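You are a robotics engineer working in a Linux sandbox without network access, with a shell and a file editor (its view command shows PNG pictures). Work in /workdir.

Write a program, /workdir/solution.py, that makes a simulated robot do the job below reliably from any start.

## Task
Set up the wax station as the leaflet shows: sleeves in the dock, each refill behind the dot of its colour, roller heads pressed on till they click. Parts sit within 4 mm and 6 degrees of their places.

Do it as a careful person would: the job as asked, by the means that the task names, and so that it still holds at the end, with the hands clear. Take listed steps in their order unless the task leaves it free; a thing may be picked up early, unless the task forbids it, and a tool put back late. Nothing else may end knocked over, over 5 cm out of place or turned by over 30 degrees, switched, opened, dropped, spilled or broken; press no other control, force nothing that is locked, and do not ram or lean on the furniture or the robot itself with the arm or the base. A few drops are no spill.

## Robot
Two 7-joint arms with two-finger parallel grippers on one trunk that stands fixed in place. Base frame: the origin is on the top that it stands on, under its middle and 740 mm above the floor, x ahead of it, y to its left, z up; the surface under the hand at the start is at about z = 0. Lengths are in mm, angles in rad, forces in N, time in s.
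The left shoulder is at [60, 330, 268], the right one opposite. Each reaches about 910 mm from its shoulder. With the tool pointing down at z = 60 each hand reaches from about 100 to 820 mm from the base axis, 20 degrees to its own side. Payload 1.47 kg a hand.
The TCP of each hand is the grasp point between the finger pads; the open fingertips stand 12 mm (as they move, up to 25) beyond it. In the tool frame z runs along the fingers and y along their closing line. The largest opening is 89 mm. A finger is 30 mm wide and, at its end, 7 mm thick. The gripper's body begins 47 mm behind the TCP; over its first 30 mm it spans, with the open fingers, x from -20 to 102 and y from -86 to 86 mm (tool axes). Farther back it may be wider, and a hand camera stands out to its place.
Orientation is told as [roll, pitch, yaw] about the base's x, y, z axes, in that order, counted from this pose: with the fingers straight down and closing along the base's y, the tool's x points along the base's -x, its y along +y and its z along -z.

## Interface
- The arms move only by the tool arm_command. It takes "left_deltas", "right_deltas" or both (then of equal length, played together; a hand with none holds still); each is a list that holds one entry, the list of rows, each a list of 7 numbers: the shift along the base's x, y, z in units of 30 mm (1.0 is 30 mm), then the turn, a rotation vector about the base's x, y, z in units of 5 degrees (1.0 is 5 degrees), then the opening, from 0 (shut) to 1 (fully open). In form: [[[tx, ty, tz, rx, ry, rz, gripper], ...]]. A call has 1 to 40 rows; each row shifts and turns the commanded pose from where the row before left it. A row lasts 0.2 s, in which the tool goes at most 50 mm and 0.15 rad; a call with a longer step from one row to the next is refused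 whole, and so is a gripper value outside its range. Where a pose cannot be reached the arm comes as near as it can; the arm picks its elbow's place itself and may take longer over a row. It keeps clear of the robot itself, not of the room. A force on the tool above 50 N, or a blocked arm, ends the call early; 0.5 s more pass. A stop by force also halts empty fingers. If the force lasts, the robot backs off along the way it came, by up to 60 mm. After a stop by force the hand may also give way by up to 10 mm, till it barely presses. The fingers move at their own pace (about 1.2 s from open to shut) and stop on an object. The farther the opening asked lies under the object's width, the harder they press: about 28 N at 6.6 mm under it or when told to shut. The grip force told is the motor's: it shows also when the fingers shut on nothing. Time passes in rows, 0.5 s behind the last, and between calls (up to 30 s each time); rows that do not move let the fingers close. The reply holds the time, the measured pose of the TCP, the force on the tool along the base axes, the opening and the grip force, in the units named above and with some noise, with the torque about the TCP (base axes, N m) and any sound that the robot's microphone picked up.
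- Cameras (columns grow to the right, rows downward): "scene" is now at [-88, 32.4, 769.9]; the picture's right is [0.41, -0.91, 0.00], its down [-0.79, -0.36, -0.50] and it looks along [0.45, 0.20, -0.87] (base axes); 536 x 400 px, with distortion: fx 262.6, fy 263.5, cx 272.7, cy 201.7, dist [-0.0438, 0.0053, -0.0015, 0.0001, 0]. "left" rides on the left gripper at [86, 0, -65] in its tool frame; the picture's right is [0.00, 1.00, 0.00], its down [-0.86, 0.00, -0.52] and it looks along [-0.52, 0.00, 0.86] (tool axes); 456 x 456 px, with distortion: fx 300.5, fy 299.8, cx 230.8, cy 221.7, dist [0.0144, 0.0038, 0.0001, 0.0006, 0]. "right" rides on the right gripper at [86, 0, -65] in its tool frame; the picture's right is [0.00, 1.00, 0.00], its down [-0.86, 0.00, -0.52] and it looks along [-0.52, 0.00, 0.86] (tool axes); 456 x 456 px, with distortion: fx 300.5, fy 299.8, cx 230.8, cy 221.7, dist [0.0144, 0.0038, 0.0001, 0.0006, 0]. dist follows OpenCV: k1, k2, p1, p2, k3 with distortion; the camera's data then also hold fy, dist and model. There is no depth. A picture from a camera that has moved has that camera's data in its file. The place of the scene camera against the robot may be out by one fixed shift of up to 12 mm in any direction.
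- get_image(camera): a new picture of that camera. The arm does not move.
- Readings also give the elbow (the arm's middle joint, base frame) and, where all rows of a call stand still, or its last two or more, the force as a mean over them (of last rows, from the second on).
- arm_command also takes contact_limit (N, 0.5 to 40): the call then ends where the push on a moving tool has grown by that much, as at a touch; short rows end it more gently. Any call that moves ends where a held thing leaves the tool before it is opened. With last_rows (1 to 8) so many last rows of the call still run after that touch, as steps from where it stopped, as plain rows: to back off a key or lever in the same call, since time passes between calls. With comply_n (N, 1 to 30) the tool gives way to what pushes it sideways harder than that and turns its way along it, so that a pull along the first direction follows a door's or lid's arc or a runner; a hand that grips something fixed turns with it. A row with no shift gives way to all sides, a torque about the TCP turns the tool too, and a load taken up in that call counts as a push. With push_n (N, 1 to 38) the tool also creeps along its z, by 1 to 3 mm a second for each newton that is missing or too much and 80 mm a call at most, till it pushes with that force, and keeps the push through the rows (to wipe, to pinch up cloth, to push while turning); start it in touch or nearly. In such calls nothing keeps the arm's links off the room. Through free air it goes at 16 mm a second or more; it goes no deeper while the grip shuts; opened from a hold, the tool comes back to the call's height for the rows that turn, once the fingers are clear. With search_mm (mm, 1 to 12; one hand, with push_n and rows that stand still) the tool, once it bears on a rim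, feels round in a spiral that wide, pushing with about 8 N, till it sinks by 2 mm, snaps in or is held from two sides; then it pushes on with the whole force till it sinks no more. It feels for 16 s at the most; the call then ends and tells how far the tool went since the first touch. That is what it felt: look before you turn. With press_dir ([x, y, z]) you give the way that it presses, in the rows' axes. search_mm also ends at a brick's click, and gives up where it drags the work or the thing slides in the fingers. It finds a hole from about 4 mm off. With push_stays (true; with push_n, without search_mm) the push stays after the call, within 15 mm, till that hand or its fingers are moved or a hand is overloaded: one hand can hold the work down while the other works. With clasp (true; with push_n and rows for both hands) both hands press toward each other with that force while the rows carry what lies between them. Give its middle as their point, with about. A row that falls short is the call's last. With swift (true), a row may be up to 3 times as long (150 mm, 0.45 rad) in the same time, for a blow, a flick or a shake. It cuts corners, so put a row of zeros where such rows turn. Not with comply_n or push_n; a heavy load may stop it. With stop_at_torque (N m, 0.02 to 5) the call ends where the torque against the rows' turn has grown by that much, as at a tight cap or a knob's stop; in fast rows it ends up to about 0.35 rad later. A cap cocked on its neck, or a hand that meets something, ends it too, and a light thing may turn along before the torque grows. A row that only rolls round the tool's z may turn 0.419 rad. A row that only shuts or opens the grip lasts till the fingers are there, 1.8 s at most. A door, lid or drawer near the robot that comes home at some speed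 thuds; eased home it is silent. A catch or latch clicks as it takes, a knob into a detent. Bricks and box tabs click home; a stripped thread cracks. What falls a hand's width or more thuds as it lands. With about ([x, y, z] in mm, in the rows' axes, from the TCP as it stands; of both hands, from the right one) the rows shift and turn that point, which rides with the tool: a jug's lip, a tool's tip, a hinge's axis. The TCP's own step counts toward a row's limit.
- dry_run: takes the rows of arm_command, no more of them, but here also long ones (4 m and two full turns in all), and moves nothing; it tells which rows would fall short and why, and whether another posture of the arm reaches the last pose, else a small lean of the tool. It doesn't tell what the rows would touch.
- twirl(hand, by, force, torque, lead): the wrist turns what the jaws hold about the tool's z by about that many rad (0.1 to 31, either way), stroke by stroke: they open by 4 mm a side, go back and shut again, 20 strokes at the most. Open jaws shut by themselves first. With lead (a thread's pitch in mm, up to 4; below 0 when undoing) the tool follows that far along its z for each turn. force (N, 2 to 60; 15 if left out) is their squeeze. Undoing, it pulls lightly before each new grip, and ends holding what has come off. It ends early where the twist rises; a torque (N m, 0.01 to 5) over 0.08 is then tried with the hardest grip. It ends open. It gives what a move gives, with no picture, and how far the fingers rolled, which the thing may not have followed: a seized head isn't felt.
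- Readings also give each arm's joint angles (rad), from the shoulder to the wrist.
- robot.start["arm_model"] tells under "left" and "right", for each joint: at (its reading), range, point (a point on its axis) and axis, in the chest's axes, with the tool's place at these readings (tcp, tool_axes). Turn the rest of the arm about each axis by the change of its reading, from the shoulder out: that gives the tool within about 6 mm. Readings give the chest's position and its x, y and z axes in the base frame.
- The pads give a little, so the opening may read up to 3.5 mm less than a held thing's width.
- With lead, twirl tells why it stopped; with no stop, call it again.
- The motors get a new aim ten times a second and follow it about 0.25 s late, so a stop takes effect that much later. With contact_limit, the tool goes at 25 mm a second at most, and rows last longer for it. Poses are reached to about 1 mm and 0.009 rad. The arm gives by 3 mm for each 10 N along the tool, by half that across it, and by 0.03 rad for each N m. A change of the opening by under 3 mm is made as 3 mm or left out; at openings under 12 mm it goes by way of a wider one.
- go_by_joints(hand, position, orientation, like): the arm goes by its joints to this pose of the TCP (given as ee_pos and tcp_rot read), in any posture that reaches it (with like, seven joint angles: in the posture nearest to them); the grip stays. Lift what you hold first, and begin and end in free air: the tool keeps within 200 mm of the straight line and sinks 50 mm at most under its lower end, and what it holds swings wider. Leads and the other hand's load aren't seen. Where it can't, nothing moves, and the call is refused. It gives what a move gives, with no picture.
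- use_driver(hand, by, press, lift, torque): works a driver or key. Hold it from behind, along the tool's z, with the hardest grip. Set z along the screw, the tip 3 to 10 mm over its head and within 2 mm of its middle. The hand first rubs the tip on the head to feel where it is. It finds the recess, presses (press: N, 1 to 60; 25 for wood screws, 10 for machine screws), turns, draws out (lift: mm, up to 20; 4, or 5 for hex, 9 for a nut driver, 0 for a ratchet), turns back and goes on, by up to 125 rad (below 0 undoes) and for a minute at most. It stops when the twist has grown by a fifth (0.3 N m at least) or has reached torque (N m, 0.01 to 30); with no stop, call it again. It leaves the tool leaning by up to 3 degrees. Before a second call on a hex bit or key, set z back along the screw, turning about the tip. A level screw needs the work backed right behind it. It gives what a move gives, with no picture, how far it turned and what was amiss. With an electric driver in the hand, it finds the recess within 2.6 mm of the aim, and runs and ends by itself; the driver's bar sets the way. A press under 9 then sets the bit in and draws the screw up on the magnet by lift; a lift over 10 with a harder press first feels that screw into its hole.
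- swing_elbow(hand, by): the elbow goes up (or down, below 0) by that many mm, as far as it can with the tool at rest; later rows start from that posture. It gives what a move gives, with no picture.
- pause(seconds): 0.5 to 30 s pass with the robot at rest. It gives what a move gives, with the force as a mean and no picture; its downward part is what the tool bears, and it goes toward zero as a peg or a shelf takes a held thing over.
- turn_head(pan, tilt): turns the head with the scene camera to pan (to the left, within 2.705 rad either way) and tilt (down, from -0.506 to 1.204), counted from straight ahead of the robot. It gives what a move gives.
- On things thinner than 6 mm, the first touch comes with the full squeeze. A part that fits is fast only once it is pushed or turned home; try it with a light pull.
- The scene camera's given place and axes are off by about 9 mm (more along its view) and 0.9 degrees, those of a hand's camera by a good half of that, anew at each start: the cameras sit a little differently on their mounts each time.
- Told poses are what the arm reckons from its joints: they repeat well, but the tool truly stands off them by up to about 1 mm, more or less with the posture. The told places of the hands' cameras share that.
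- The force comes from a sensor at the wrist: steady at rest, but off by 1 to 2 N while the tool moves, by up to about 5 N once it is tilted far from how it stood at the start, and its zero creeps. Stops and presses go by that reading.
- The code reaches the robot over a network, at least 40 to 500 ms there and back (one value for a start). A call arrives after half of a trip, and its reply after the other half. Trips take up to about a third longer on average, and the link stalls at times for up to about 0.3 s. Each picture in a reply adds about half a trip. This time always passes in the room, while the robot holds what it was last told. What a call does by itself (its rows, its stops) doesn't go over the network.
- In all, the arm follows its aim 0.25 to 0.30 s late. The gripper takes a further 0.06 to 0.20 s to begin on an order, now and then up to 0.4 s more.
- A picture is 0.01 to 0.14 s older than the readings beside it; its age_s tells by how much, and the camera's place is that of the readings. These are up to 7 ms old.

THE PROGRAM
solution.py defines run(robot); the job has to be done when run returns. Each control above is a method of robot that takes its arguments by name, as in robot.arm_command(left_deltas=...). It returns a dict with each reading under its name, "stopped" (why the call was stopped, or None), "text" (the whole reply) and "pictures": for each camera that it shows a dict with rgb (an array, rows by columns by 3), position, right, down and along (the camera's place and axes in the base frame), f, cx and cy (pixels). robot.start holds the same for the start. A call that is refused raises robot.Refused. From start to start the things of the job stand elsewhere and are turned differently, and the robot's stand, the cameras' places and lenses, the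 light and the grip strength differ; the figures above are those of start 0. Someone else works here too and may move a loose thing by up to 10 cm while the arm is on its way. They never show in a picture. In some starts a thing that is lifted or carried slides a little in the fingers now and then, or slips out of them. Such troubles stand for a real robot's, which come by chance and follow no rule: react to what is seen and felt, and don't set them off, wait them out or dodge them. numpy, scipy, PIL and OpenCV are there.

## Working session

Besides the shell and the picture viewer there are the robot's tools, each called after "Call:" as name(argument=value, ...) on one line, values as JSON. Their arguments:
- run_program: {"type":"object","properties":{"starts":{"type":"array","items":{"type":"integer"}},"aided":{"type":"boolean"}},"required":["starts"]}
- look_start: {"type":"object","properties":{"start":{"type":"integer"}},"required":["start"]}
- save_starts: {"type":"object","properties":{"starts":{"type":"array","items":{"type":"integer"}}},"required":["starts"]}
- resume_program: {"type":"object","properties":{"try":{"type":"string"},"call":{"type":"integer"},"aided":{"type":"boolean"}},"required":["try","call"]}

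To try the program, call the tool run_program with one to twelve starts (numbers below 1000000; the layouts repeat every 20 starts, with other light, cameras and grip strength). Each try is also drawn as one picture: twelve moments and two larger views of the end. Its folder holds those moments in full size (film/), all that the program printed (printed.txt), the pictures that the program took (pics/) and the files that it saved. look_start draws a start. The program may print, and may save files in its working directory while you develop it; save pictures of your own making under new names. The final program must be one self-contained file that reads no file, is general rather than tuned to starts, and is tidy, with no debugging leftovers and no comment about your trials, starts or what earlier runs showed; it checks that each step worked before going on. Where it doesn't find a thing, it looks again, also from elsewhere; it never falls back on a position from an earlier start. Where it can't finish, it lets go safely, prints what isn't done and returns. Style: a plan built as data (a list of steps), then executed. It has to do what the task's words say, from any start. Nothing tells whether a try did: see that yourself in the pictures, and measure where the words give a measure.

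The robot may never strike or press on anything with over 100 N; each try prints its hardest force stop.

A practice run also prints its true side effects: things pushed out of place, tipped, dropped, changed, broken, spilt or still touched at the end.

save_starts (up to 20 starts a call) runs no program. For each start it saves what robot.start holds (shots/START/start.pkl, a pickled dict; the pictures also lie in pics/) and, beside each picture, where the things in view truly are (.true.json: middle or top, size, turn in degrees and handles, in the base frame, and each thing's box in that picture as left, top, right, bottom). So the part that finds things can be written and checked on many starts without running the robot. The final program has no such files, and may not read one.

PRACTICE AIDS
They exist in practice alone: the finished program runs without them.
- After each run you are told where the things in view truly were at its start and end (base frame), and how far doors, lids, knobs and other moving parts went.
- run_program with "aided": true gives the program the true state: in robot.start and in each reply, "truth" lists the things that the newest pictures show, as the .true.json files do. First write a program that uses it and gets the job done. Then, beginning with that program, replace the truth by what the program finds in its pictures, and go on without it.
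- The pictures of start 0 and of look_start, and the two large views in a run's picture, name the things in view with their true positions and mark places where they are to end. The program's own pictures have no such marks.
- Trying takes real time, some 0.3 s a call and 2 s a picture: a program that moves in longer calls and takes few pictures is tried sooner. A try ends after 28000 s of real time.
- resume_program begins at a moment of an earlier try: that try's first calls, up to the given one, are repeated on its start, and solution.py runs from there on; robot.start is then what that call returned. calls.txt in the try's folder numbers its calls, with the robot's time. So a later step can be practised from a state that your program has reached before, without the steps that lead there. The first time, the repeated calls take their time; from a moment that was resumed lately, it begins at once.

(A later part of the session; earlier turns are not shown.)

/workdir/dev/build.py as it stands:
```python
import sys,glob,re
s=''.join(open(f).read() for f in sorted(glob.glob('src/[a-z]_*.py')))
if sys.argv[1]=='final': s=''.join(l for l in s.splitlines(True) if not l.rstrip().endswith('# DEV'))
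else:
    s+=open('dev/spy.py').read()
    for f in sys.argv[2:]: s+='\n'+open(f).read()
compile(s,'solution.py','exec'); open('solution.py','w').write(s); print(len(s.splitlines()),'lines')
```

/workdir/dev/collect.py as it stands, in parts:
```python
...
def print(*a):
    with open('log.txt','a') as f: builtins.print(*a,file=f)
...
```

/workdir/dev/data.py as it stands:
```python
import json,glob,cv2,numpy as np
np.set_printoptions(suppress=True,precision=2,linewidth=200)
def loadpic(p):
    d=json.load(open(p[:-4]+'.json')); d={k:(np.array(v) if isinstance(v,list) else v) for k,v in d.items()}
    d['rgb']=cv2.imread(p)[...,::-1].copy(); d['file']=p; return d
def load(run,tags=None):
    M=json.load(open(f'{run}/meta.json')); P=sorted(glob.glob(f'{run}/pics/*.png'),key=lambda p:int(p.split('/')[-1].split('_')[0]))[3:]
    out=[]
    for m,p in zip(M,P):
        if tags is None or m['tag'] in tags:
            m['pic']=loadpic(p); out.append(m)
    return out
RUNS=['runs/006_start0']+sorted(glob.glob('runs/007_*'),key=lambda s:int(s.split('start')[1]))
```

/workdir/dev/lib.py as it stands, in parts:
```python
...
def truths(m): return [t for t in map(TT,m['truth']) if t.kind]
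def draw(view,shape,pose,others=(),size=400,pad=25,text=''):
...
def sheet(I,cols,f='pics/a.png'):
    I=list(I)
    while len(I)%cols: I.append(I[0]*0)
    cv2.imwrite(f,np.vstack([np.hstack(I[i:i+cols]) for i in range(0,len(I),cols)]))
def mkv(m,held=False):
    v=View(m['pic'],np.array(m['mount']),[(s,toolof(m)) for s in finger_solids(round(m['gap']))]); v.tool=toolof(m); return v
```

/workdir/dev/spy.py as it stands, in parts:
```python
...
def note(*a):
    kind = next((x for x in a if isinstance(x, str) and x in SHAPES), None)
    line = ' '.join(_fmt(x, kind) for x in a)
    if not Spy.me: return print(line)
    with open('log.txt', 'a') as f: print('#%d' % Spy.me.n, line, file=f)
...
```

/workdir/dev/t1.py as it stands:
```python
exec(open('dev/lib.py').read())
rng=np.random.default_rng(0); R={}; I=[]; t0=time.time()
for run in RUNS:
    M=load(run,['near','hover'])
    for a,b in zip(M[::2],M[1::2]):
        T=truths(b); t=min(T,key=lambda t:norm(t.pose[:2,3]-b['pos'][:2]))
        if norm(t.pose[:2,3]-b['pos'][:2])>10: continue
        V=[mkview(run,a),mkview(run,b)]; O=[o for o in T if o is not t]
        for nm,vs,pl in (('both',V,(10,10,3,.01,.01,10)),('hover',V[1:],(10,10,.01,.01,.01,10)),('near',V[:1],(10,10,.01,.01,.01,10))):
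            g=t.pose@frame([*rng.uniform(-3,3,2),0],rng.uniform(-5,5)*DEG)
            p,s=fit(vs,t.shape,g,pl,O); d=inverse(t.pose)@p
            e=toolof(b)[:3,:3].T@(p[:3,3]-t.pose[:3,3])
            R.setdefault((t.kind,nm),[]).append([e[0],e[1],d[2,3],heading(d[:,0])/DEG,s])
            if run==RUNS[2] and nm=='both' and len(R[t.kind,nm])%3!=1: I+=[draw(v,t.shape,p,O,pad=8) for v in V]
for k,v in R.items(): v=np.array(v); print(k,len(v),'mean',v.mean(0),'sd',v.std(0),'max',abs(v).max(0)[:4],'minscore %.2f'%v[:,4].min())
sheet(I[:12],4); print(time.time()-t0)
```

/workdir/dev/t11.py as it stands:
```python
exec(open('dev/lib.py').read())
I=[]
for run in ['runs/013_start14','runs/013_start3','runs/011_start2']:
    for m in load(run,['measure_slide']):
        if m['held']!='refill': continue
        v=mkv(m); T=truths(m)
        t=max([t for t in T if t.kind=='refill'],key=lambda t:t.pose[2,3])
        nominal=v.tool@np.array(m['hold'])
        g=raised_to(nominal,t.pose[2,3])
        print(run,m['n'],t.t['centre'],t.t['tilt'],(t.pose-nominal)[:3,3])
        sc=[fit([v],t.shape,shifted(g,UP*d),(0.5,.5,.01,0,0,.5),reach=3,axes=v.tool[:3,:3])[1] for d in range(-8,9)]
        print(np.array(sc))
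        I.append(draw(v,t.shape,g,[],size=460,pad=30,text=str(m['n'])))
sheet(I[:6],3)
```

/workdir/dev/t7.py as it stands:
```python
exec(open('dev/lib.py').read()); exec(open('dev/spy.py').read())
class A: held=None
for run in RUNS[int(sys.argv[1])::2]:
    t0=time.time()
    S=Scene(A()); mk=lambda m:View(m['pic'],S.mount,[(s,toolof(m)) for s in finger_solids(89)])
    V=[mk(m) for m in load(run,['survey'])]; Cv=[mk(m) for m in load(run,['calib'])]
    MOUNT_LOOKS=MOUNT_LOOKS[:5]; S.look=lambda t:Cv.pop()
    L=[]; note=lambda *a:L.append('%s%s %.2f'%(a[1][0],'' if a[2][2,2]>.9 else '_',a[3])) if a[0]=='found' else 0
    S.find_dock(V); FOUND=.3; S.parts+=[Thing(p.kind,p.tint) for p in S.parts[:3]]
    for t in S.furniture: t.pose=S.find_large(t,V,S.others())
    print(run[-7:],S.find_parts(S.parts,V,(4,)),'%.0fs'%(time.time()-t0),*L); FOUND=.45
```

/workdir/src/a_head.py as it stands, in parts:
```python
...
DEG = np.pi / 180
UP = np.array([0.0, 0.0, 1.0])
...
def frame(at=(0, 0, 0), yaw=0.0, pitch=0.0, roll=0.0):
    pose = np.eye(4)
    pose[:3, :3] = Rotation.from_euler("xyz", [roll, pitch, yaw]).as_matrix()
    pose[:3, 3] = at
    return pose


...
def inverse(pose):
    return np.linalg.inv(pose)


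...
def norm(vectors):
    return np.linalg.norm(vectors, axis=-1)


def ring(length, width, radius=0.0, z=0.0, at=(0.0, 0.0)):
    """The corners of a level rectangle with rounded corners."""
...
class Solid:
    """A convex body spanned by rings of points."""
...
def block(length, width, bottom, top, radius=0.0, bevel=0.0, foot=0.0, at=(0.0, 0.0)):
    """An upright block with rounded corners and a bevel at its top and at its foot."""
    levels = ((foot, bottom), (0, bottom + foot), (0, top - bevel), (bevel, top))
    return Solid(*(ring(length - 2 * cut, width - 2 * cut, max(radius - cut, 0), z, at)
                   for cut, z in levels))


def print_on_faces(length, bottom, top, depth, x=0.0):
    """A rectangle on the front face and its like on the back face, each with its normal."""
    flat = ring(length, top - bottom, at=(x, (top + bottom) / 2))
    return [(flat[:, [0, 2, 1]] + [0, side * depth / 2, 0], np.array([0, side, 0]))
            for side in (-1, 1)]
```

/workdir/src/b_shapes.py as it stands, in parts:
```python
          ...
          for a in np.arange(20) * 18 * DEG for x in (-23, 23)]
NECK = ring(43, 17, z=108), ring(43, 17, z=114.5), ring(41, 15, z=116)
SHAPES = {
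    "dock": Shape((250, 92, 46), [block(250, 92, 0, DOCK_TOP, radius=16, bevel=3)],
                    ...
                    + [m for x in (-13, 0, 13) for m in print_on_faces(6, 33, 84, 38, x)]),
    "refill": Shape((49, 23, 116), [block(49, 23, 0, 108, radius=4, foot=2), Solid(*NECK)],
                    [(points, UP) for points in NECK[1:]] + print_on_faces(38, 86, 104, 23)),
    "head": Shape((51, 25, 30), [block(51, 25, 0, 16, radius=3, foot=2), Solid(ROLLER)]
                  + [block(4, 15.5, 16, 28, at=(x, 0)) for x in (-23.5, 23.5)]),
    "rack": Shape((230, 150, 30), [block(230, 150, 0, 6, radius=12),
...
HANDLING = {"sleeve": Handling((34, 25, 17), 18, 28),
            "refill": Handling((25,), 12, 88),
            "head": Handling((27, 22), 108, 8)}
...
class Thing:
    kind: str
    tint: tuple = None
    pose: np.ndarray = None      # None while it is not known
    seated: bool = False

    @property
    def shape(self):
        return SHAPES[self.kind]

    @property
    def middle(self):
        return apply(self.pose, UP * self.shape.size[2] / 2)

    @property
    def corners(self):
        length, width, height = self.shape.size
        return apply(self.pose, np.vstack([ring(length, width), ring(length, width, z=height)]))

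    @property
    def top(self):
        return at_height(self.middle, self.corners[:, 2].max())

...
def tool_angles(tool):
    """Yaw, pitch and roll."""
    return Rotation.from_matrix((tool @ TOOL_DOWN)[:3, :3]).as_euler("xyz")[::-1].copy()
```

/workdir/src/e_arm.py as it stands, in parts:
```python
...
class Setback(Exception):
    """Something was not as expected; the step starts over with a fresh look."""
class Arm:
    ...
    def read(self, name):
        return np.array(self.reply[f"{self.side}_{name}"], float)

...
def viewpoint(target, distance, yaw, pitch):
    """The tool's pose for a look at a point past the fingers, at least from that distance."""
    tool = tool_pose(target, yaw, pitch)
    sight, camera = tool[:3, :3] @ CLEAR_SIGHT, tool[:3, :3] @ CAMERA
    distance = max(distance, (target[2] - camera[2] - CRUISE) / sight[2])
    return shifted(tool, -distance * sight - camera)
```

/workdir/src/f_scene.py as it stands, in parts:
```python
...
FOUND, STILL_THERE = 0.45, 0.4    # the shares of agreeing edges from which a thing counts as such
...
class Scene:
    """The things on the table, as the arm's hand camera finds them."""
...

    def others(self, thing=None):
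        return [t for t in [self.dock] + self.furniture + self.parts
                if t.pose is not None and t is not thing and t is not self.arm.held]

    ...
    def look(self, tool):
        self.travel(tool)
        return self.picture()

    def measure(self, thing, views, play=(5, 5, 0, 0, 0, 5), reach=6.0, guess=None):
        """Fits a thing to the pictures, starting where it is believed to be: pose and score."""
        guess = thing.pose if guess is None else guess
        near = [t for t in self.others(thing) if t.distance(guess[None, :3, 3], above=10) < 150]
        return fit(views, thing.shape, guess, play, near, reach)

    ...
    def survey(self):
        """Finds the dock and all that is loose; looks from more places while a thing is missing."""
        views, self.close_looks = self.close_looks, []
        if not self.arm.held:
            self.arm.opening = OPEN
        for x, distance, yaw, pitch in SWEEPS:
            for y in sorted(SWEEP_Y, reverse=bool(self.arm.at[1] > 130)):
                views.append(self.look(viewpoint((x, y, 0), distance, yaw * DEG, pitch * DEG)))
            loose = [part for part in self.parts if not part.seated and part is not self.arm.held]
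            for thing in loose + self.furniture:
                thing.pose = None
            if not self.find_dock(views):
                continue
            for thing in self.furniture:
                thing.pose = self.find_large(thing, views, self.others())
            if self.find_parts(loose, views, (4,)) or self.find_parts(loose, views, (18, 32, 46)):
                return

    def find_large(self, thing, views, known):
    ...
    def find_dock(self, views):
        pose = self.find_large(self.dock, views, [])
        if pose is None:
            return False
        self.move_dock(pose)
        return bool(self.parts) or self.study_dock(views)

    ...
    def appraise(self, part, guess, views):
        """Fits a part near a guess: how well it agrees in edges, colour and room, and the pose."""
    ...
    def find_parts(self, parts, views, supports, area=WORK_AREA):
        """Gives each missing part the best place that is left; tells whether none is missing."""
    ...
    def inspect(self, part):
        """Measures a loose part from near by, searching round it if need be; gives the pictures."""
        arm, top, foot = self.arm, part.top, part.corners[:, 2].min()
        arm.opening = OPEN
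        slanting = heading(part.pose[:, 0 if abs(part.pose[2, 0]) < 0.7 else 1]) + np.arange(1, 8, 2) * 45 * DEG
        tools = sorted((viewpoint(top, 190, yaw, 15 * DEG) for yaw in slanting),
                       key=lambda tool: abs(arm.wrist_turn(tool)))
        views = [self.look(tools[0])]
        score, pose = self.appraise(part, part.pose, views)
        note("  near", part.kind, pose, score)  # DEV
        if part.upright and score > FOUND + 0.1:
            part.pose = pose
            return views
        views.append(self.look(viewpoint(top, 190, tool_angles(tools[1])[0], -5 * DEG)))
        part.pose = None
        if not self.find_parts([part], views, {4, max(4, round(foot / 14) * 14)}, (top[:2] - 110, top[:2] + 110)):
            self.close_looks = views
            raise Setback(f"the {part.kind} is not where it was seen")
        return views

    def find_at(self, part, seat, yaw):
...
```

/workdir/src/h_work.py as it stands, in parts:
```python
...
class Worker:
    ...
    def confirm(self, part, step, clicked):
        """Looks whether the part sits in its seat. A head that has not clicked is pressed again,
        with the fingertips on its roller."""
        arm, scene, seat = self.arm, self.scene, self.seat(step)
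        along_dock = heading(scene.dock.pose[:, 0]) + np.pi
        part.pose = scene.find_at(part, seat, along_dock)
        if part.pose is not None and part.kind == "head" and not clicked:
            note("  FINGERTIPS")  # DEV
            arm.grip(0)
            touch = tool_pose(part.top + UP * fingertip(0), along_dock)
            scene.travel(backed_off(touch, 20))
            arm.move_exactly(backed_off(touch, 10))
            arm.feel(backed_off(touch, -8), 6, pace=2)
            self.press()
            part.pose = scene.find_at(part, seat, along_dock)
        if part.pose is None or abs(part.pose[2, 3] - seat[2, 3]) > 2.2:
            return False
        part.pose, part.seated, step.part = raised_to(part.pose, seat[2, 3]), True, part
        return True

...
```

```bash
cd /workdir && python3 - <<'E'
p='src/b_shapes.py'; s=open(p).read()
s=s.replace("""[block(49, 23, 0, 108, radius=4, foot=2), Solid(*NECK)],
                    [(points, UP) for points in NECK[1:]] + print_on_faces(38, 86, 104, 23)),""","""[block(49, 23, 0, 108, radius=4, foot=2),
                                    block(43, 17, 107, 116, bevel=1.2)],
                    [(NECK_BEVEL * [end, 1, 1], np.array([end, 0, 0])) for end in (-1, 1)]
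                    + print_on_faces(38, 86, 104, 23)),""")
s=s.replace("NECK = ring(43, 17, z=108), ring(43, 17, z=114.5), ring(41, 15, z=116)\n","NECK_BEVEL = np.array([[21.5, -8.5, 114.5], [21.5, 8.5, 114.5], [20.5, 7.5, 116], [20.5, -7.5, 116]])\n")
open(p,'w').write(s)
E
python3 dev/t1.py | grep refill; python3 dev/t3.py | grep refill; python3 dev/t11.py; (python3 dev/t7.py 0 > /tmp/h.txt &  python3 dev/t7.py 1 > /tmp/s.txt; wait); cat /tmp/h.txt /tmp/s.txt
```

```text
('refill', 'both') 42 mean [ 0.06 -0.12  0.22  0.09  0.75] sd [0.36 0.4  0.39 0.26 0.06] max [0.96 0.93 1.08 0.67] minscore 0.62
('refill', 'hover') 42 mean [-0.06 -0.09  0.    0.12  0.78] sd [0.38 0.39 0.   0.27 0.05] max [0.78 0.87 0.   0.81] minscore 0.66
('refill', 'near') 42 mean [ 0.05 -0.24 -0.    0.25  0.76] sd [0.37 0.49 0.   0.29 0.07] max [0.99 1.16 0.   1.21] minscore 0.57
('refill', 'above') 39 mean [ 0.32 -0.01  0.22  0.55  0.67  0.23] sd [0.77 0.37 0.66 0.86 0.07] max [2.65 0.81 2.94 3.71] minscore 0.51
('refill', 'held') 39 mean [-0.16 -0.11 -0.24 -0.09  0.72  0.28] sd [0.48 0.37 1.85 1.23 0.07] max [ 1.39  0.78 11.45  7.56] minscore 0.40
('refill', 'held2') 39 mean [-0.45 -0.01  0.16 -0.04  0.66  0.28] sd [1.15 0.39 0.5  0.87 0.08] max [5.59 0.76 1.98 3.58] minscore 0.44
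('tg dock for refill', 'above') 39 mean [0.26 0.12 0.   0.02 0.87 0.  ] sd [0.48 0.45 0.   0.33 0.03] max [1.26 0.87 0.   0.55] minscore 0.81
('tg dock for refill', 'held2') 39 mean [0.29 0.29 0.   0.05 0.88 0.  ] sd [0.61 0.47 0.   0.34 0.04] max [1.46 1.19 0.   0.63] minscore 0.79
('tg refill for head', 'above') 38 mean [-0.02  0.05  0.   -0.12  0.74  0.  ] sd [0.44 0.48 0.   0.58 0.06] max [1.42 1.24 0.   1.19] minscore 0.61
('tg refill for head', 'held2') 38 mean [ 0.06 -0.1   0.   -0.08  0.77  0.  ] sd [0.61 0.47 0.   0.26 0.07] max [2.42 1.32 0.   0.76] minscore 0.50
('tg sleeve for refill', 'above') 39 mean [ 0.01 -0.28 -0.    0.36  0.78  0.  ] sd [0.52 0.66 0.   0.62 0.07] max [1.47 2.83 0.   3.41] minscore 0.63
('tg sleeve for refill', 'held2') 39 mean [ 0.08  0.06 -0.    0.04  0.73  0.  ] sd [0.47 0.53 0.   0.23 0.06] max [1.11 1.86 0.   0.56] minscore 0.59
runs/013_start14 313 [356.0, 172.0, 198.0] 1 [-0.13 -0.33  0.19]
[0.39 0.47 0.52 0.51 0.48 0.52 0.59 0.59 0.52 0.52 0.43 0.41 0.32 0.4  0.36 0.38 0.42]
runs/013_start14 335 [365.0, 95.0, 199.0] 0 [-0.83 -0.36  1.21]
[0.36 0.37 0.49 0.47 0.48 0.44 0.54 0.53 0.62 0.54 0.39 0.4  0.35 0.38 0.31 0.41 0.37]
runs/013_start3 174 [330.0, 254.0, 192.0] 0 [ 0.55  0.02 -6.02]
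[0.39 0.53 0.48 0.54 0.54 0.48 0.51 0.62 0.7  0.6  0.39 0.42 0.37 0.37 0.41 0.46 0.48]
runs/013_start3 221 [344.0, 176.0, 198.0] 0 [-0.33 -0.06 -0.34]
[0.38 0.51 0.49 0.54 0.56 0.54 0.53 0.65 0.7  0.61 0.43 0.49 0.44 0.53 0.47 0.45 0.48]
runs/013_start3 243 [359.0, 99.0, 198.0] 0 [ 0.02 -0.48  0.04]
[0.37 0.48 0.45 0.53 0.56 0.55 0.53 0.69 0.77 0.61 0.43 0.5  0.44 0.47 0.46 0.46 0.4 ]
_start0 False 10s s 0.93 s 0.84 s 0.84 r 0.78 h 0.70 h 0.73 r 0.69 h 0.67 r 0.61 s_ 0.47 h_ 0.42
_start2 False 10s s 0.91 s 0.82 s 0.82 r 0.65 h 0.64 h 0.64 h 0.63 r 0.62 s 0.54
_start4 False 13s s 0.88 s 0.87 s 0.86 r 0.78 r 0.71 h 0.68 r 0.66 h 0.65 h 0.52 h_ 0.29
start10 False 12s r 0.89 s 0.87 s 0.84 s 0.87 h 0.71 h 0.70 r 0.67 r 0.67 h 0.64 h_ 0.31
start12 False 13s s 0.84 s 0.83 s 0.83 r 0.67 h 0.65 h 0.64 r 0.63 h 0.62 r 0.57 s_ 0.47 h_ 0.29
start16 False 13s s 0.87 s 0.81 r 0.77 s 0.83 r 0.65 h 0.60 h 0.60 h 0.55 r 0.50 s 0.36
start18 False 10s s 0.81 s 0.84 s 0.74 r 0.72 r 0.62 h 0.61 h_ 0.56 h 0.51 r 0.52
_start1 False 11s s 0.83 s 0.81 r 0.76 s 0.81 h 0.73 r 0.68 r 0.66 h 0.61 h 0.49 h_ 0.42
_start3 False 11s s 0.87 s 0.81 r 0.81 h 0.72 r 0.70 h 0.69 h 0.69 s 0.72 r 0.63 h_ 0.36
_start7 False 12s s 0.91 s 0.78 s 0.78 r 0.75 h 0.69 r 0.66 h 0.68 h 0.63 r 0.51 h_ 0.29
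start11 False 13s s 0.87 s 0.81 s 0.77 r 0.73 r 0.72 h 0.71 h 0.70 h 0.70 r 0.66 h_ 0.34
start14 False 14s s 0.87 s 0.78 s 0.76 r 0.70 r 0.67 h 0.71 h 0.67 h 0.62 r 0.55 h_ 0.36 s_ 0.31
start17 False 14s s 0.90 s 0.85 s 0.84 r 0.73 r 0.73 h 0.58 h 0.65 h 0.57 r 0.57 h_ 0.44
```

```bash
cd /workdir && python3 - <<'E'
p='src/f_scene.py'; s=open(p).read()
s=s.replace("""            loose = [part for part in self.parts if not part.seated and part is not self.arm.held]
            for thing in loose + self.furniture:
                thing.pose = None
            if not self.find_dock(views):
                continue
            for thing in self.furniture:
                thing.pose = self.find_large(thing, views, self.others())
            if self.find_parts(loose, views, (4,)) or self.find_parts(loose, views, (18, 32, 46)):
                return
""","""            for thing in self.loose + self.furniture:
                thing.pose = None
            if not self.find_dock(views):
                continue
            for thing in self.furniture:
                thing.pose = self.find_large(thing, views, self.others())
            if any(self.find_parts(self.loose, views, supports) for supports in ((4,), (18, 32, 46))):
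                return
""")
s=s.replace("""    def others(self, thing=None):""","""    @property
    def loose(self):
        return [part for part in self.parts if not part.seated and part is not self.arm.held]

    def others(self, thing=None):""")
s=s.replace("""        views = [self.look(tools[0])]
        score, pose = self.appraise(part, part.pose, views)
        note("  near", part.kind, pose, score)  # DEV
        if part.upright and score > FOUND + 0.1:
            part.pose = pose
            return views
        views.append(self.look(viewpoint(top, 190, tool_angles(tools[1])[0], -5 * DEG)))
        part.pose = None
        if not self.find_parts([part], views, {4, max(4, round(foot / 14) * 14)}, (top[:2] - 110, top[:2] + 110)):
            self.close_looks = views
            raise Setback(f"the {part.kind} is not where it was seen")
        return views
""","""        views = [self.look(viewpoint(top, 190, tool_angles(tools[1])[0], -5 * DEG)), self.look(tools[0])]
        score, pose = self.appraise(part, part.pose, views)
        note("  near", part.kind, pose, score)  # DEV
        part.pose = pose if part.upright and score > FOUND + 0.1 else None
        if not self.find_parts([part], views, {4, max(4, round(foot / 14) * 14)}, (top[:2] - 110, top[:2] + 110)):
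            self.close_looks = views
            raise Setback(f"the {part.kind} is not where it was seen")
        self.find_lean(part, views)
        return views

    def find_lean(self, part, views):
        \"\"\"Takes the part to be leaning if that agrees clearly better with the pictures.\"\"\"
        pivot = frame(part.top, part.heading)
        guesses = [pivot @ frame(**{axis: lean * DEG}) @ inverse(pivot) @ part.pose
                   for axis in ("pitch", "roll") for lean in range(-25, 26, 5)]
        pose, score = max((self.measure(part, views, (6, 6, 4, 5, 5, 5), guess=guess) for guess in guesses),
                          key=lambda found: found[1])
        note("  lean", part.kind, pose, np.arccos(pose[2, 2]) / DEG, score - self.measure(part, views)[1])  # DEV
        if score > self.measure(part, views)[1] + 0.06:
            part.pose = pose
""")
s=s.replace("""        slanting = heading(part.pose[:, 0 if abs(part.pose[2, 0]) < 0.7 else 1]) + np.arange(1, 8, 2) * 45 * DEG
""","""        slanting = part.heading + np.arange(1, 8, 2) * 45 * DEG
""")
open(p,'w').write(s)
p='src/b_shapes.py'; s=open(p).read()
s=s.replace("""    @property
    def upright(self):""","""    @property
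    def heading(self):
        \"\"\"The direction of one of its level sides.\"\"\"
        return heading(self.pose[:, np.abs(self.pose[2, :2]).round().argmin()])

    @property
    def upright(self):""")
open(p,'w').write(s)
E
cat > dev/t14.py <<'E'
exec(open('dev/lib.py').read()); exec(open('dev/spy.py').read())
class A: held=None
I=[]
for run in ['runs/013_start14','runs/013_start3']:
    M=load(run)
    for a,b in zip(M,M[1:]):
        if (a['tag'],b['tag'])!=('inspect','take'): continue
        T=truths(b); t=min([t for t in T if t.kind in HANDLING],key=lambda t:norm(t.pose[:2,3]-b['pos'][:2]))
        S=Scene(A()); S.parts=[Thing(u.kind,None,u.pose) for u in T if u is not t and u.kind!='leaflet']
        p=Thing(t.kind,None,frame((*b['pos'][:2],t.pose[2,3]),t.t['yaw']*DEG)); S.parts.append(p)
        V=[mkv(a),mkv(b)]; p.pose=S.measure(p,V,(6,6,3,0,0,6))[0]; t0=time.time()
        print(a['n'],t.t['tilt'],t.t['centre'],end=' '); S.find_lean(p,V); print('     ',p.middle-t.t['centre'],'%.1f'%(time.time()-t0))
        if t.t['tilt']>3: I+=[draw(v,p.shape,p.pose,S.others(p)) for v in V]
sheet(I[:4],4)
E
python3 dev/t14.py
```

```text
51 0 [320.0, 382.0, 56.0]   lean sleeve <320.9 382.1 5.3 y-90.0 t0> 0.27 0.02
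      [ 0.76  0.42 -0.77] 0.3
73 0 [320.0, 558.0, 56.0]   lean sleeve <320.1 558.8 5.5 y-89.9 t0> 0.05 0.00
      [ 0.11  0.9  -0.53] 0.3
95 0 [314.0, 492.0, 56.0]   lean sleeve <314.9 492.6 5.2 y-175.8 t0> 0.33 0.02
      [ 0.48  0.6  -0.84] 0.2
118 0 [360.0, -90.0, 66.0]   lean refill <360.6 -89.7 7.8 y-90.0 t0> 0.14 0.01
      [ 0.68  0.02 -0.17] 0.4
141 0 [360.0, -90.0, 66.0]   lean refill <361.4 -96.5 6.0 y-88.8 t3> 3.37 0.03
      [ 1.3  -0.3  -0.07] 0.4
164 13 [359.0, -79.0, 72.0]   lean refill <360.4 -92.0 14.5 y-89.9 t13> 13.23 0.27
      [ 0.46  0.27 -1.05] 0.4
187 13 [359.0, -79.0, 71.0]   lean refill <361.7 -89.4 14.0 y-90.0 t12> 12.13 0.28
      [ 1.34  1.67 -0.31] 0.4
210 13 [359.0, -79.0, 71.0]   lean refill <360.7 -90.7 13.9 y-89.7 t13> 12.53 0.21
      [ 1.32  0.86 -0.49] 0.4
233 13 [359.0, -79.0, 71.0]   lean refill <361.7 -89.1 13.8 y-90.1 t12> 11.71 0.25
      [ 1.64  1.66 -0.45] 0.4
256 13 [359.0, -79.0, 71.0]   lean refill <361.6 -89.4 13.7 y-89.8 t12> 11.85 0.23
      [ 1.74  1.45 -0.54] 0.4
279 13 [360.0, -80.0, 71.0]   lean refill <362.0 -89.4 13.9 y-89.8 t12> 11.63 0.20
      [ 1.41  2.3  -0.24] 0.4
302 0 [360.0, -162.0, 66.0]   lean refill <361.2 -160.6 8.0 y-90.0 t1> 0.77 0.02
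      [ 0.87 -0.09  0.01] 0.4
324 0 [360.0, -18.0, 66.0]   lean refill <359.6 -16.2 7.0 y-90.1 t1> 0.93 0.03
      [ 0.42  0.24 -1.08] 0.4
346 0 [327.0, -11.0, 21.0]   lean head <280.5 -5.7 7.0 y-91.0 t10> 9.66 0.05
      [-46.5    1.1   -0.92] 0.4
364 0 [280.0, -170.0, 21.0]   lean head <280.7 -170.1 5.2 y-90.1 t0> 0.36 0.02
      [ 0.64 -0.19 -0.8 ] 0.4
396 0 [280.0, -90.0, 21.0]   lean head <280.2 -90.3 4.5 y-90.1 t1> 0.98 0.01
      [ 0.53 -0.27 -1.45] 0.4
51 0 [306.0, 563.0, 56.0]   lean sleeve <306.3 563.1 5.4 y151.0 t0> 0.08 0.00
      [ 0.29 -0.07 -0.57] 0.3
73 0 [317.0, 369.0, 56.0]   lean sleeve <317.3 368.9 5.6 y11.0 t0> 0.14 0.01
      [ 0.19  0.08 -0.38] 0.3
96 0 [318.0, 370.0, 56.0]   lean sleeve <317.8 370.1 5.5 y11.0 t0> 0.12 0.00
      [-0.33 -0.   -0.47] 0.3
119 0 [315.0, 371.0, 56.0]   lean sleeve <315.1 371.3 5.6 y11.0 t0> 0.18 0.01
      [-0.12  0.17 -0.4 ] 0.3
141 0 [320.0, 470.0, 56.0]   lean sleeve <320.2 469.5 5.4 y-89.9 t0> 0.24 0.01
      [ 0.14 -0.12 -0.65] 0.3
163 0 [369.0, -100.0, 66.0]   lean refill <369.4 -100.6 8.2 y-84.9 t0> 0.23 0.01
      [ 0.54 -0.24  0.21] 0.4
187 0 [375.0, -172.0, 66.0]   lean refill <375.6 -172.5 8.5 y-85.1 t0> 0.24 0.01
      [ 0.7  -0.03  0.52] 0.4
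210 0 [375.0, -172.0, 66.0]   lean refill <375.5 -171.9 8.0 y-85.2 t0> 0.06 0.00
      [ 0.48  0.01 -0.05] 0.4
232 0 [363.0, -29.0, 66.0]   lean refill <363.5 -27.7 8.3 y-85.0 t0> 0.45 0.00
      [0.02 0.54 0.29] 0.4
254 0 [282.0, -28.0, 21.0]   lean head <282.6 -27.8 5.2 y-84.8 t0> 0.35 0.01
      [ 0.73  0.23 -0.75] 0.4
288 0 [289.0, -107.0, 21.0]   lean head <289.6 -107.6 5.4 y-84.9 t0> 0.20 0.01
      [ 0.67 -0.55 -0.64] 0.3
321 0 [296.0, -187.0, 21.0]   lean head <296.5 -187.1 5.5 y-84.9 t1> 0.56 0.01
      [ 0.59  0.15 -0.72] 0.3
```

```bash
cd /workdir && awk -F'[# ]' '$2>=344' runs/013_start14/log.txt | grep -v large | cut -c1-170; awk -F'[# ]' '$2>=428 && $2<=460' runs/013_start14/trace.txt | cut -c1-150
```

```text
#344   CHECK refill <365.7 94.2 32.0 y-83.4 t0>(err 0.7 -1.8 2.0 y-0.4) [0.47 -1.61 1.95] 0.70 1.00
#344 STEP head in bay 2
#346   near head <280.7 -10.1 8.5 y90.0 t0>(err 0.7 -0.1 2.5 y-0.0) 0.84
#348   hover head <281.1 -12.5 4.2 y90.2 t0>(err -45.9 -1.5 -1.8 y2.2) 0.07
#348 SETBACK head in bay 2 the head is no longer where it was
#362 found head <280.8 -89.9 4.6 y90.3 t0>(err 0.8 0.1 -1.4 y0.3) 0.79
#362 found head <280.6 -171.0 0.7 y90.6 t0>(err 0.6 -1.0 -5.3 y0.6) 0.70
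#362 found head <327.1 -10.5 2.4 y88.0 t0>(err 0.1 0.5 -3.6 y-0.0) 0.58
#362 found refill <362.1 -69.2 9.2 y92.9 t0>(err 2.1 10.8 -3.8 y2.9) 0.55
#362 STEP head in bay 2
#364   near head <280.8 -170.1 7.7 y90.2 t0>(err 0.8 -0.1 1.7 y0.2) 0.85
#366   hover head <280.7 -170.8 5.7 y89.9 t0>(err 0.7 -0.8 -0.3 y-0.1) 0.78
#366   grasp head <280.7 -170.5 5.3 y90.0 t0>(err 0.7 -0.5 -0.7 y-0.0) 25 41 0.30 [-0.00 0.00 27.39]
#370   gripped head 24.80 0.01 0.62
#373   base refill <356.6 172.0 30.0 y-83.8 t0>(err 0.6 0.0 -0.0 y0.2) 0.80 [0.04 0.65]
#375   slide [0.72 0.17 0.15] 0.54 head <356.5 172.1 167.2 y96.3 t0>(err -0.5 0.1 -0.8 y0.3)
#377   INSERT head in bay 2 (0, 0) left 5.73 [-0.60 0.60 2.50]
#385     ! ['heard: snap'] [356.80 172.00 164.10] 24.80
#385   PRESS True [-0.30 -0.20 -7.20] [-2.30 1.80 18.40]
#394   CHECK head <355.5 172.9 137.1 y-83.9 t0>(err 0.5 -0.1 -0.9 y0.1) [-1.14 0.88 -0.91] 0.58 1.00
#394 STEP head in bay 3
#396   near head <280.8 -89.9 7.7 y90.2 t0>(err 0.8 0.1 1.7 y0.2) 0.86
#398   hover head <279.8 -90.6 5.0 y90.3 t0>(err -0.2 -0.6 -1.0 y0.3) 0.74
#398   grasp head <280.5 -90.7 4.0 y90.3 t0>(err 0.5 -0.7 -2.0 y0.3) 51 67 7.34 [0.00 0.00 24.97]
#402   gripped head 50.80 -1.63 0.38
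#405   base refill <365.8 96.0 30.0 y-83.3 t0>(err 0.8 0.0 -0.0 y-0.3) 0.68 [0.16 1.93]
#407   slide [0.07 0.07 -0.98] 0.52 head <366.6 95.8 166.9 y-83.3 t0>(err 0.6 -0.2 0.9 y-0.3)
#410   INSERT head in bay 3 (0, 0) left 7.93 [-0.40 0.00 2.20]
#413   base refill <366.4 95.5 30.0 y-83.6 t0>(err 0.4 0.5 -0.0 y-0.6) 0.70 [0.64 -0.53]
#415   slide [0.07 0.12 -0.03] 0.53 head <366.5 95.3 167.9 y-83.2 t0>(err 0.5 0.3 0.9 y-0.2)
#417   INSERT head in bay 3 (0, 0) left 8.09 [-0.70 0.80 2.70]
#420   base refill <366.6 95.8 30.0 y-83.1 t0>(err 1.6 -0.2 0.0 y-0.1) 0.70 [0.20 0.26]
#422   slide [0.13 0.21 -0.30] 0.51 head <366.8 96.0 167.1 y-83.2 t0>(err 0.8 0.0 1.1 y-0.2)
#424   INSERT head in bay 3 (2, 0) left 8.30 [0.00 0.30 0.60]
#427   base refill <366.3 95.6 30.0 y-83.1 t0>(err 0.3 0.6 0.0 y-0.1) 0.69 [-0.35 -0.11]
#429   slide [0.10 0.27 -0.15] 0.50 head <366.8 96.4 168.1 y-83.1 t0>(err 0.8 0.4 0.1 y-0.1)
#431   INSERT head in bay 3 (-2, 0) left 7.25 [0.00 0.40 2.10]
#441     ! ['heard: snap'] [365.00 94.70 164.10] 50.80
#441   PRESS True [0.00 -0.50 -7.80] [0.40 -0.40 24.20]
#450   CHECK head <364.5 96.3 137.4 y-83.6 t0>(err 1.5 -0.7 -0.6 y0.4) [-1.82 0.66 -0.57] 0.62 1.00
#428 735.4 left 4 {} [366.70 96.40 194.80] [0.11 0.11 -173.09] [0.00 0.30 0.10] 50.80 [97.90 405.00 553.90] [-1.58 0.37 2.29 2.39 -0.33 1.03 1.04]
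#430 737.2 left 3 {} [364.00 95.40 181.20] [0.00 0.11 -173.21] [0.10 0.50 0.00] 50.80 [99.90 400.10 555.00] [-1.57 0.36 2.28 2.41 -0.32 0.99 1.04]
#431 739.9 left 13 {'contact_limit': 10} [365.00 95.20 171.90] [0.00 0.11 -173.09] [0.00 0.40 2.10] 50.80 [102.00 396.00 554.90] [-1.56 0.34 2.25 2.43
#432 740.8 left 1 {} [364.70 94.90 171.90] [0.11 0.11 -173.09] [0.30 1.50 5.10] 50.80 [102.00 396.00 554.90] [-1.56 0.34 2.25 2.43 -0.32 0.96 1.03]
#433 741.8 left 1 {} [365.30 95.10 171.50] [0.17 0.17 -173.09] [-0.30 1.20 7.80] 50.80 [102.00 396.00 554.90] [-1.56 0.34 2.25 2.43 -0.32 0.95 1.03]
#434 742.7 left 1 {} [365.50 94.80 170.90] [0.17 0.17 -173.09] [-1.00 2.40 11.90] 50.80 [102.10 394.90 555.00] [-1.56 0.34 2.25 2.43 -0.32 0.95 1.03]
#435 743.7 left 1 {} [365.70 94.80 170.80] [0.29 0.23 -173.21] [-1.40 2.00 14.30] 50.80 [101.90 395.90 555.10] [-1.56 0.34 2.25 2.43 -0.33 0.95 1.03]
#436 744.6 left 1 {} [365.50 94.60 170.40] [0.40 0.40 -173.09] [-0.80 2.20 18.00] 50.80 [101.90 395.90 555.10] [-1.56 0.34 2.25 2.44 -0.33 0.94 1.04]
#437 745.6 left 1 {} [365.70 94.70 169.30] [0.52 0.40 -173.09] [-1.10 2.40 20.20] 50.80 [101.90 395.90 555.10] [-1.55 0.34 2.25 2.44 -0.33 0.94 1.04]
#438 746.5 left 1 {} [365.40 94.60 169.10] [0.63 0.52 -173.15] [-0.20 2.20 23.20] 50.80 [102.00 397.10 555.10] [-1.56 0.34 2.25 2.44 -0.33 0.93 1.04]
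#439 747.5 left 1 {} [365.30 94.80 168.80] [0.80 0.57 -173.09] [0.30 1.50 24.20] 50.80 [102.00 397.90 555.00] [-1.56 0.35 2.25 2.44 -0.34 0.93 1.04]
#440 748.4 left 1 {} [365.20 94.50 168.30] [0.92 0.57 -173.09] [-0.50 2.10 27.90] 50.80 [102.00 397.90 555.00] [-1.56 0.35 2.25 2.44 -0.34 0.93 1.04]
#441 749.4 left 1 {} [365.00 94.70 164.10] [0.80 0.52 -173.09] [0.40 -0.40 24.20] 50.80 [102.00 395.90 555.10] [-1.55 0.34 2.24 2.45 -0.33 0.92 1.03]
#442 750.3 left 1 {} [363.70 97.10 164.30] [0.80 0.57 -173.21] [1.70 -2.10 10.30] 50.80 [102.20 400.00 554.00] [-1.56 0.35 2.24 2.46 -0.34 0.92 1.04]
#443 751.2 left 1 {} [363.70 96.80 164.40] [0.63 0.52 -173.09] [1.30 -0.80 3.60] 50.80 [102.10 399.00 555.20] [-1.55 0.35 2.24 2.46 -0.34 0.92 1.04]
#444 752.6 left 1 {} [361.80 97.70 162.40] [0.00 0.00 -173.09] [0.30 0.30 0.40] 67.20 [103.10 396.10 555.10] [-1.55 0.34 2.24 2.45 -0.33 0.93 1.04]
#445 754.3 left 5 {} [362.00 98.40 212.60] [0.11 0.00 -173.09] [0.00 0.40 0.00] 67.20 [97.00 418.00 550.00] [-1.59 0.42 2.32 2.37 -0.34 1.10 1.06]
#446 755.4 left 2 {} [362.10 98.60 214.80] [0.00 0.00 -173.09] [0.10 0.40 0.20] 67.20 [97.10 419.10 549.90] [-1.58 0.43 2.32 2.36 -0.34 1.11 1.06]
#447 759.0 left 14 {} [366.00 95.60 224.80] [0.00 0.11 96.49] [0.40 0.10 0.20] 88.70 [149.90 460.00 521.00] [-1.26 0.63 2.09 2.30 -0.57 1.24 -0.33]
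#449 760.7 left 3 {} [359.20 155.40 225.50] [0.00 0.00 96.72] [0.10 0.10 0.20] 88.70 [127.00 513.00 492.90] [-1.44 0.80 2.19 2.41 -0.65 1.33 -0.35]
#451 762.3 right 2 {} [259.80 -600.00 340.10] [0.11 0.00 0.17] [0.80 0.10 -0.20] 88.70 [-67.00 -589.10 343.10] [0.99 -1.45 -0.72 2.04 -0.97 2.23 -2.98
#452 763.8 left 4 {} [359.40 155.60 330.30] [0.00 0.00 96.72] [0.10 0.00 0.00] 88.70 [124.10 502.10 503.00] [-1.42 0.78 2.34 2.14 -0.53 1.59 -0.39]
#453 766.0 left 7 {} [260.40 329.70 329.80] [-0.11 -0.11 90.07] [0.30 0.00 0.20] 88.70 [27.10 607.00 372.90] [-1.78 1.36 2.63 2.40 -0.56 2.00 -0.58]
```

```bash
cd /workdir && sed -i 's/abs(part.pose\[2, 3\] - seat\[2, 3\]) > 2.2/abs(part.pose[2, 3] - seat[2, 3]) > 2.8/' src/h_work.py && python3 dev/build.py dev
```

```text
1257 lines
```

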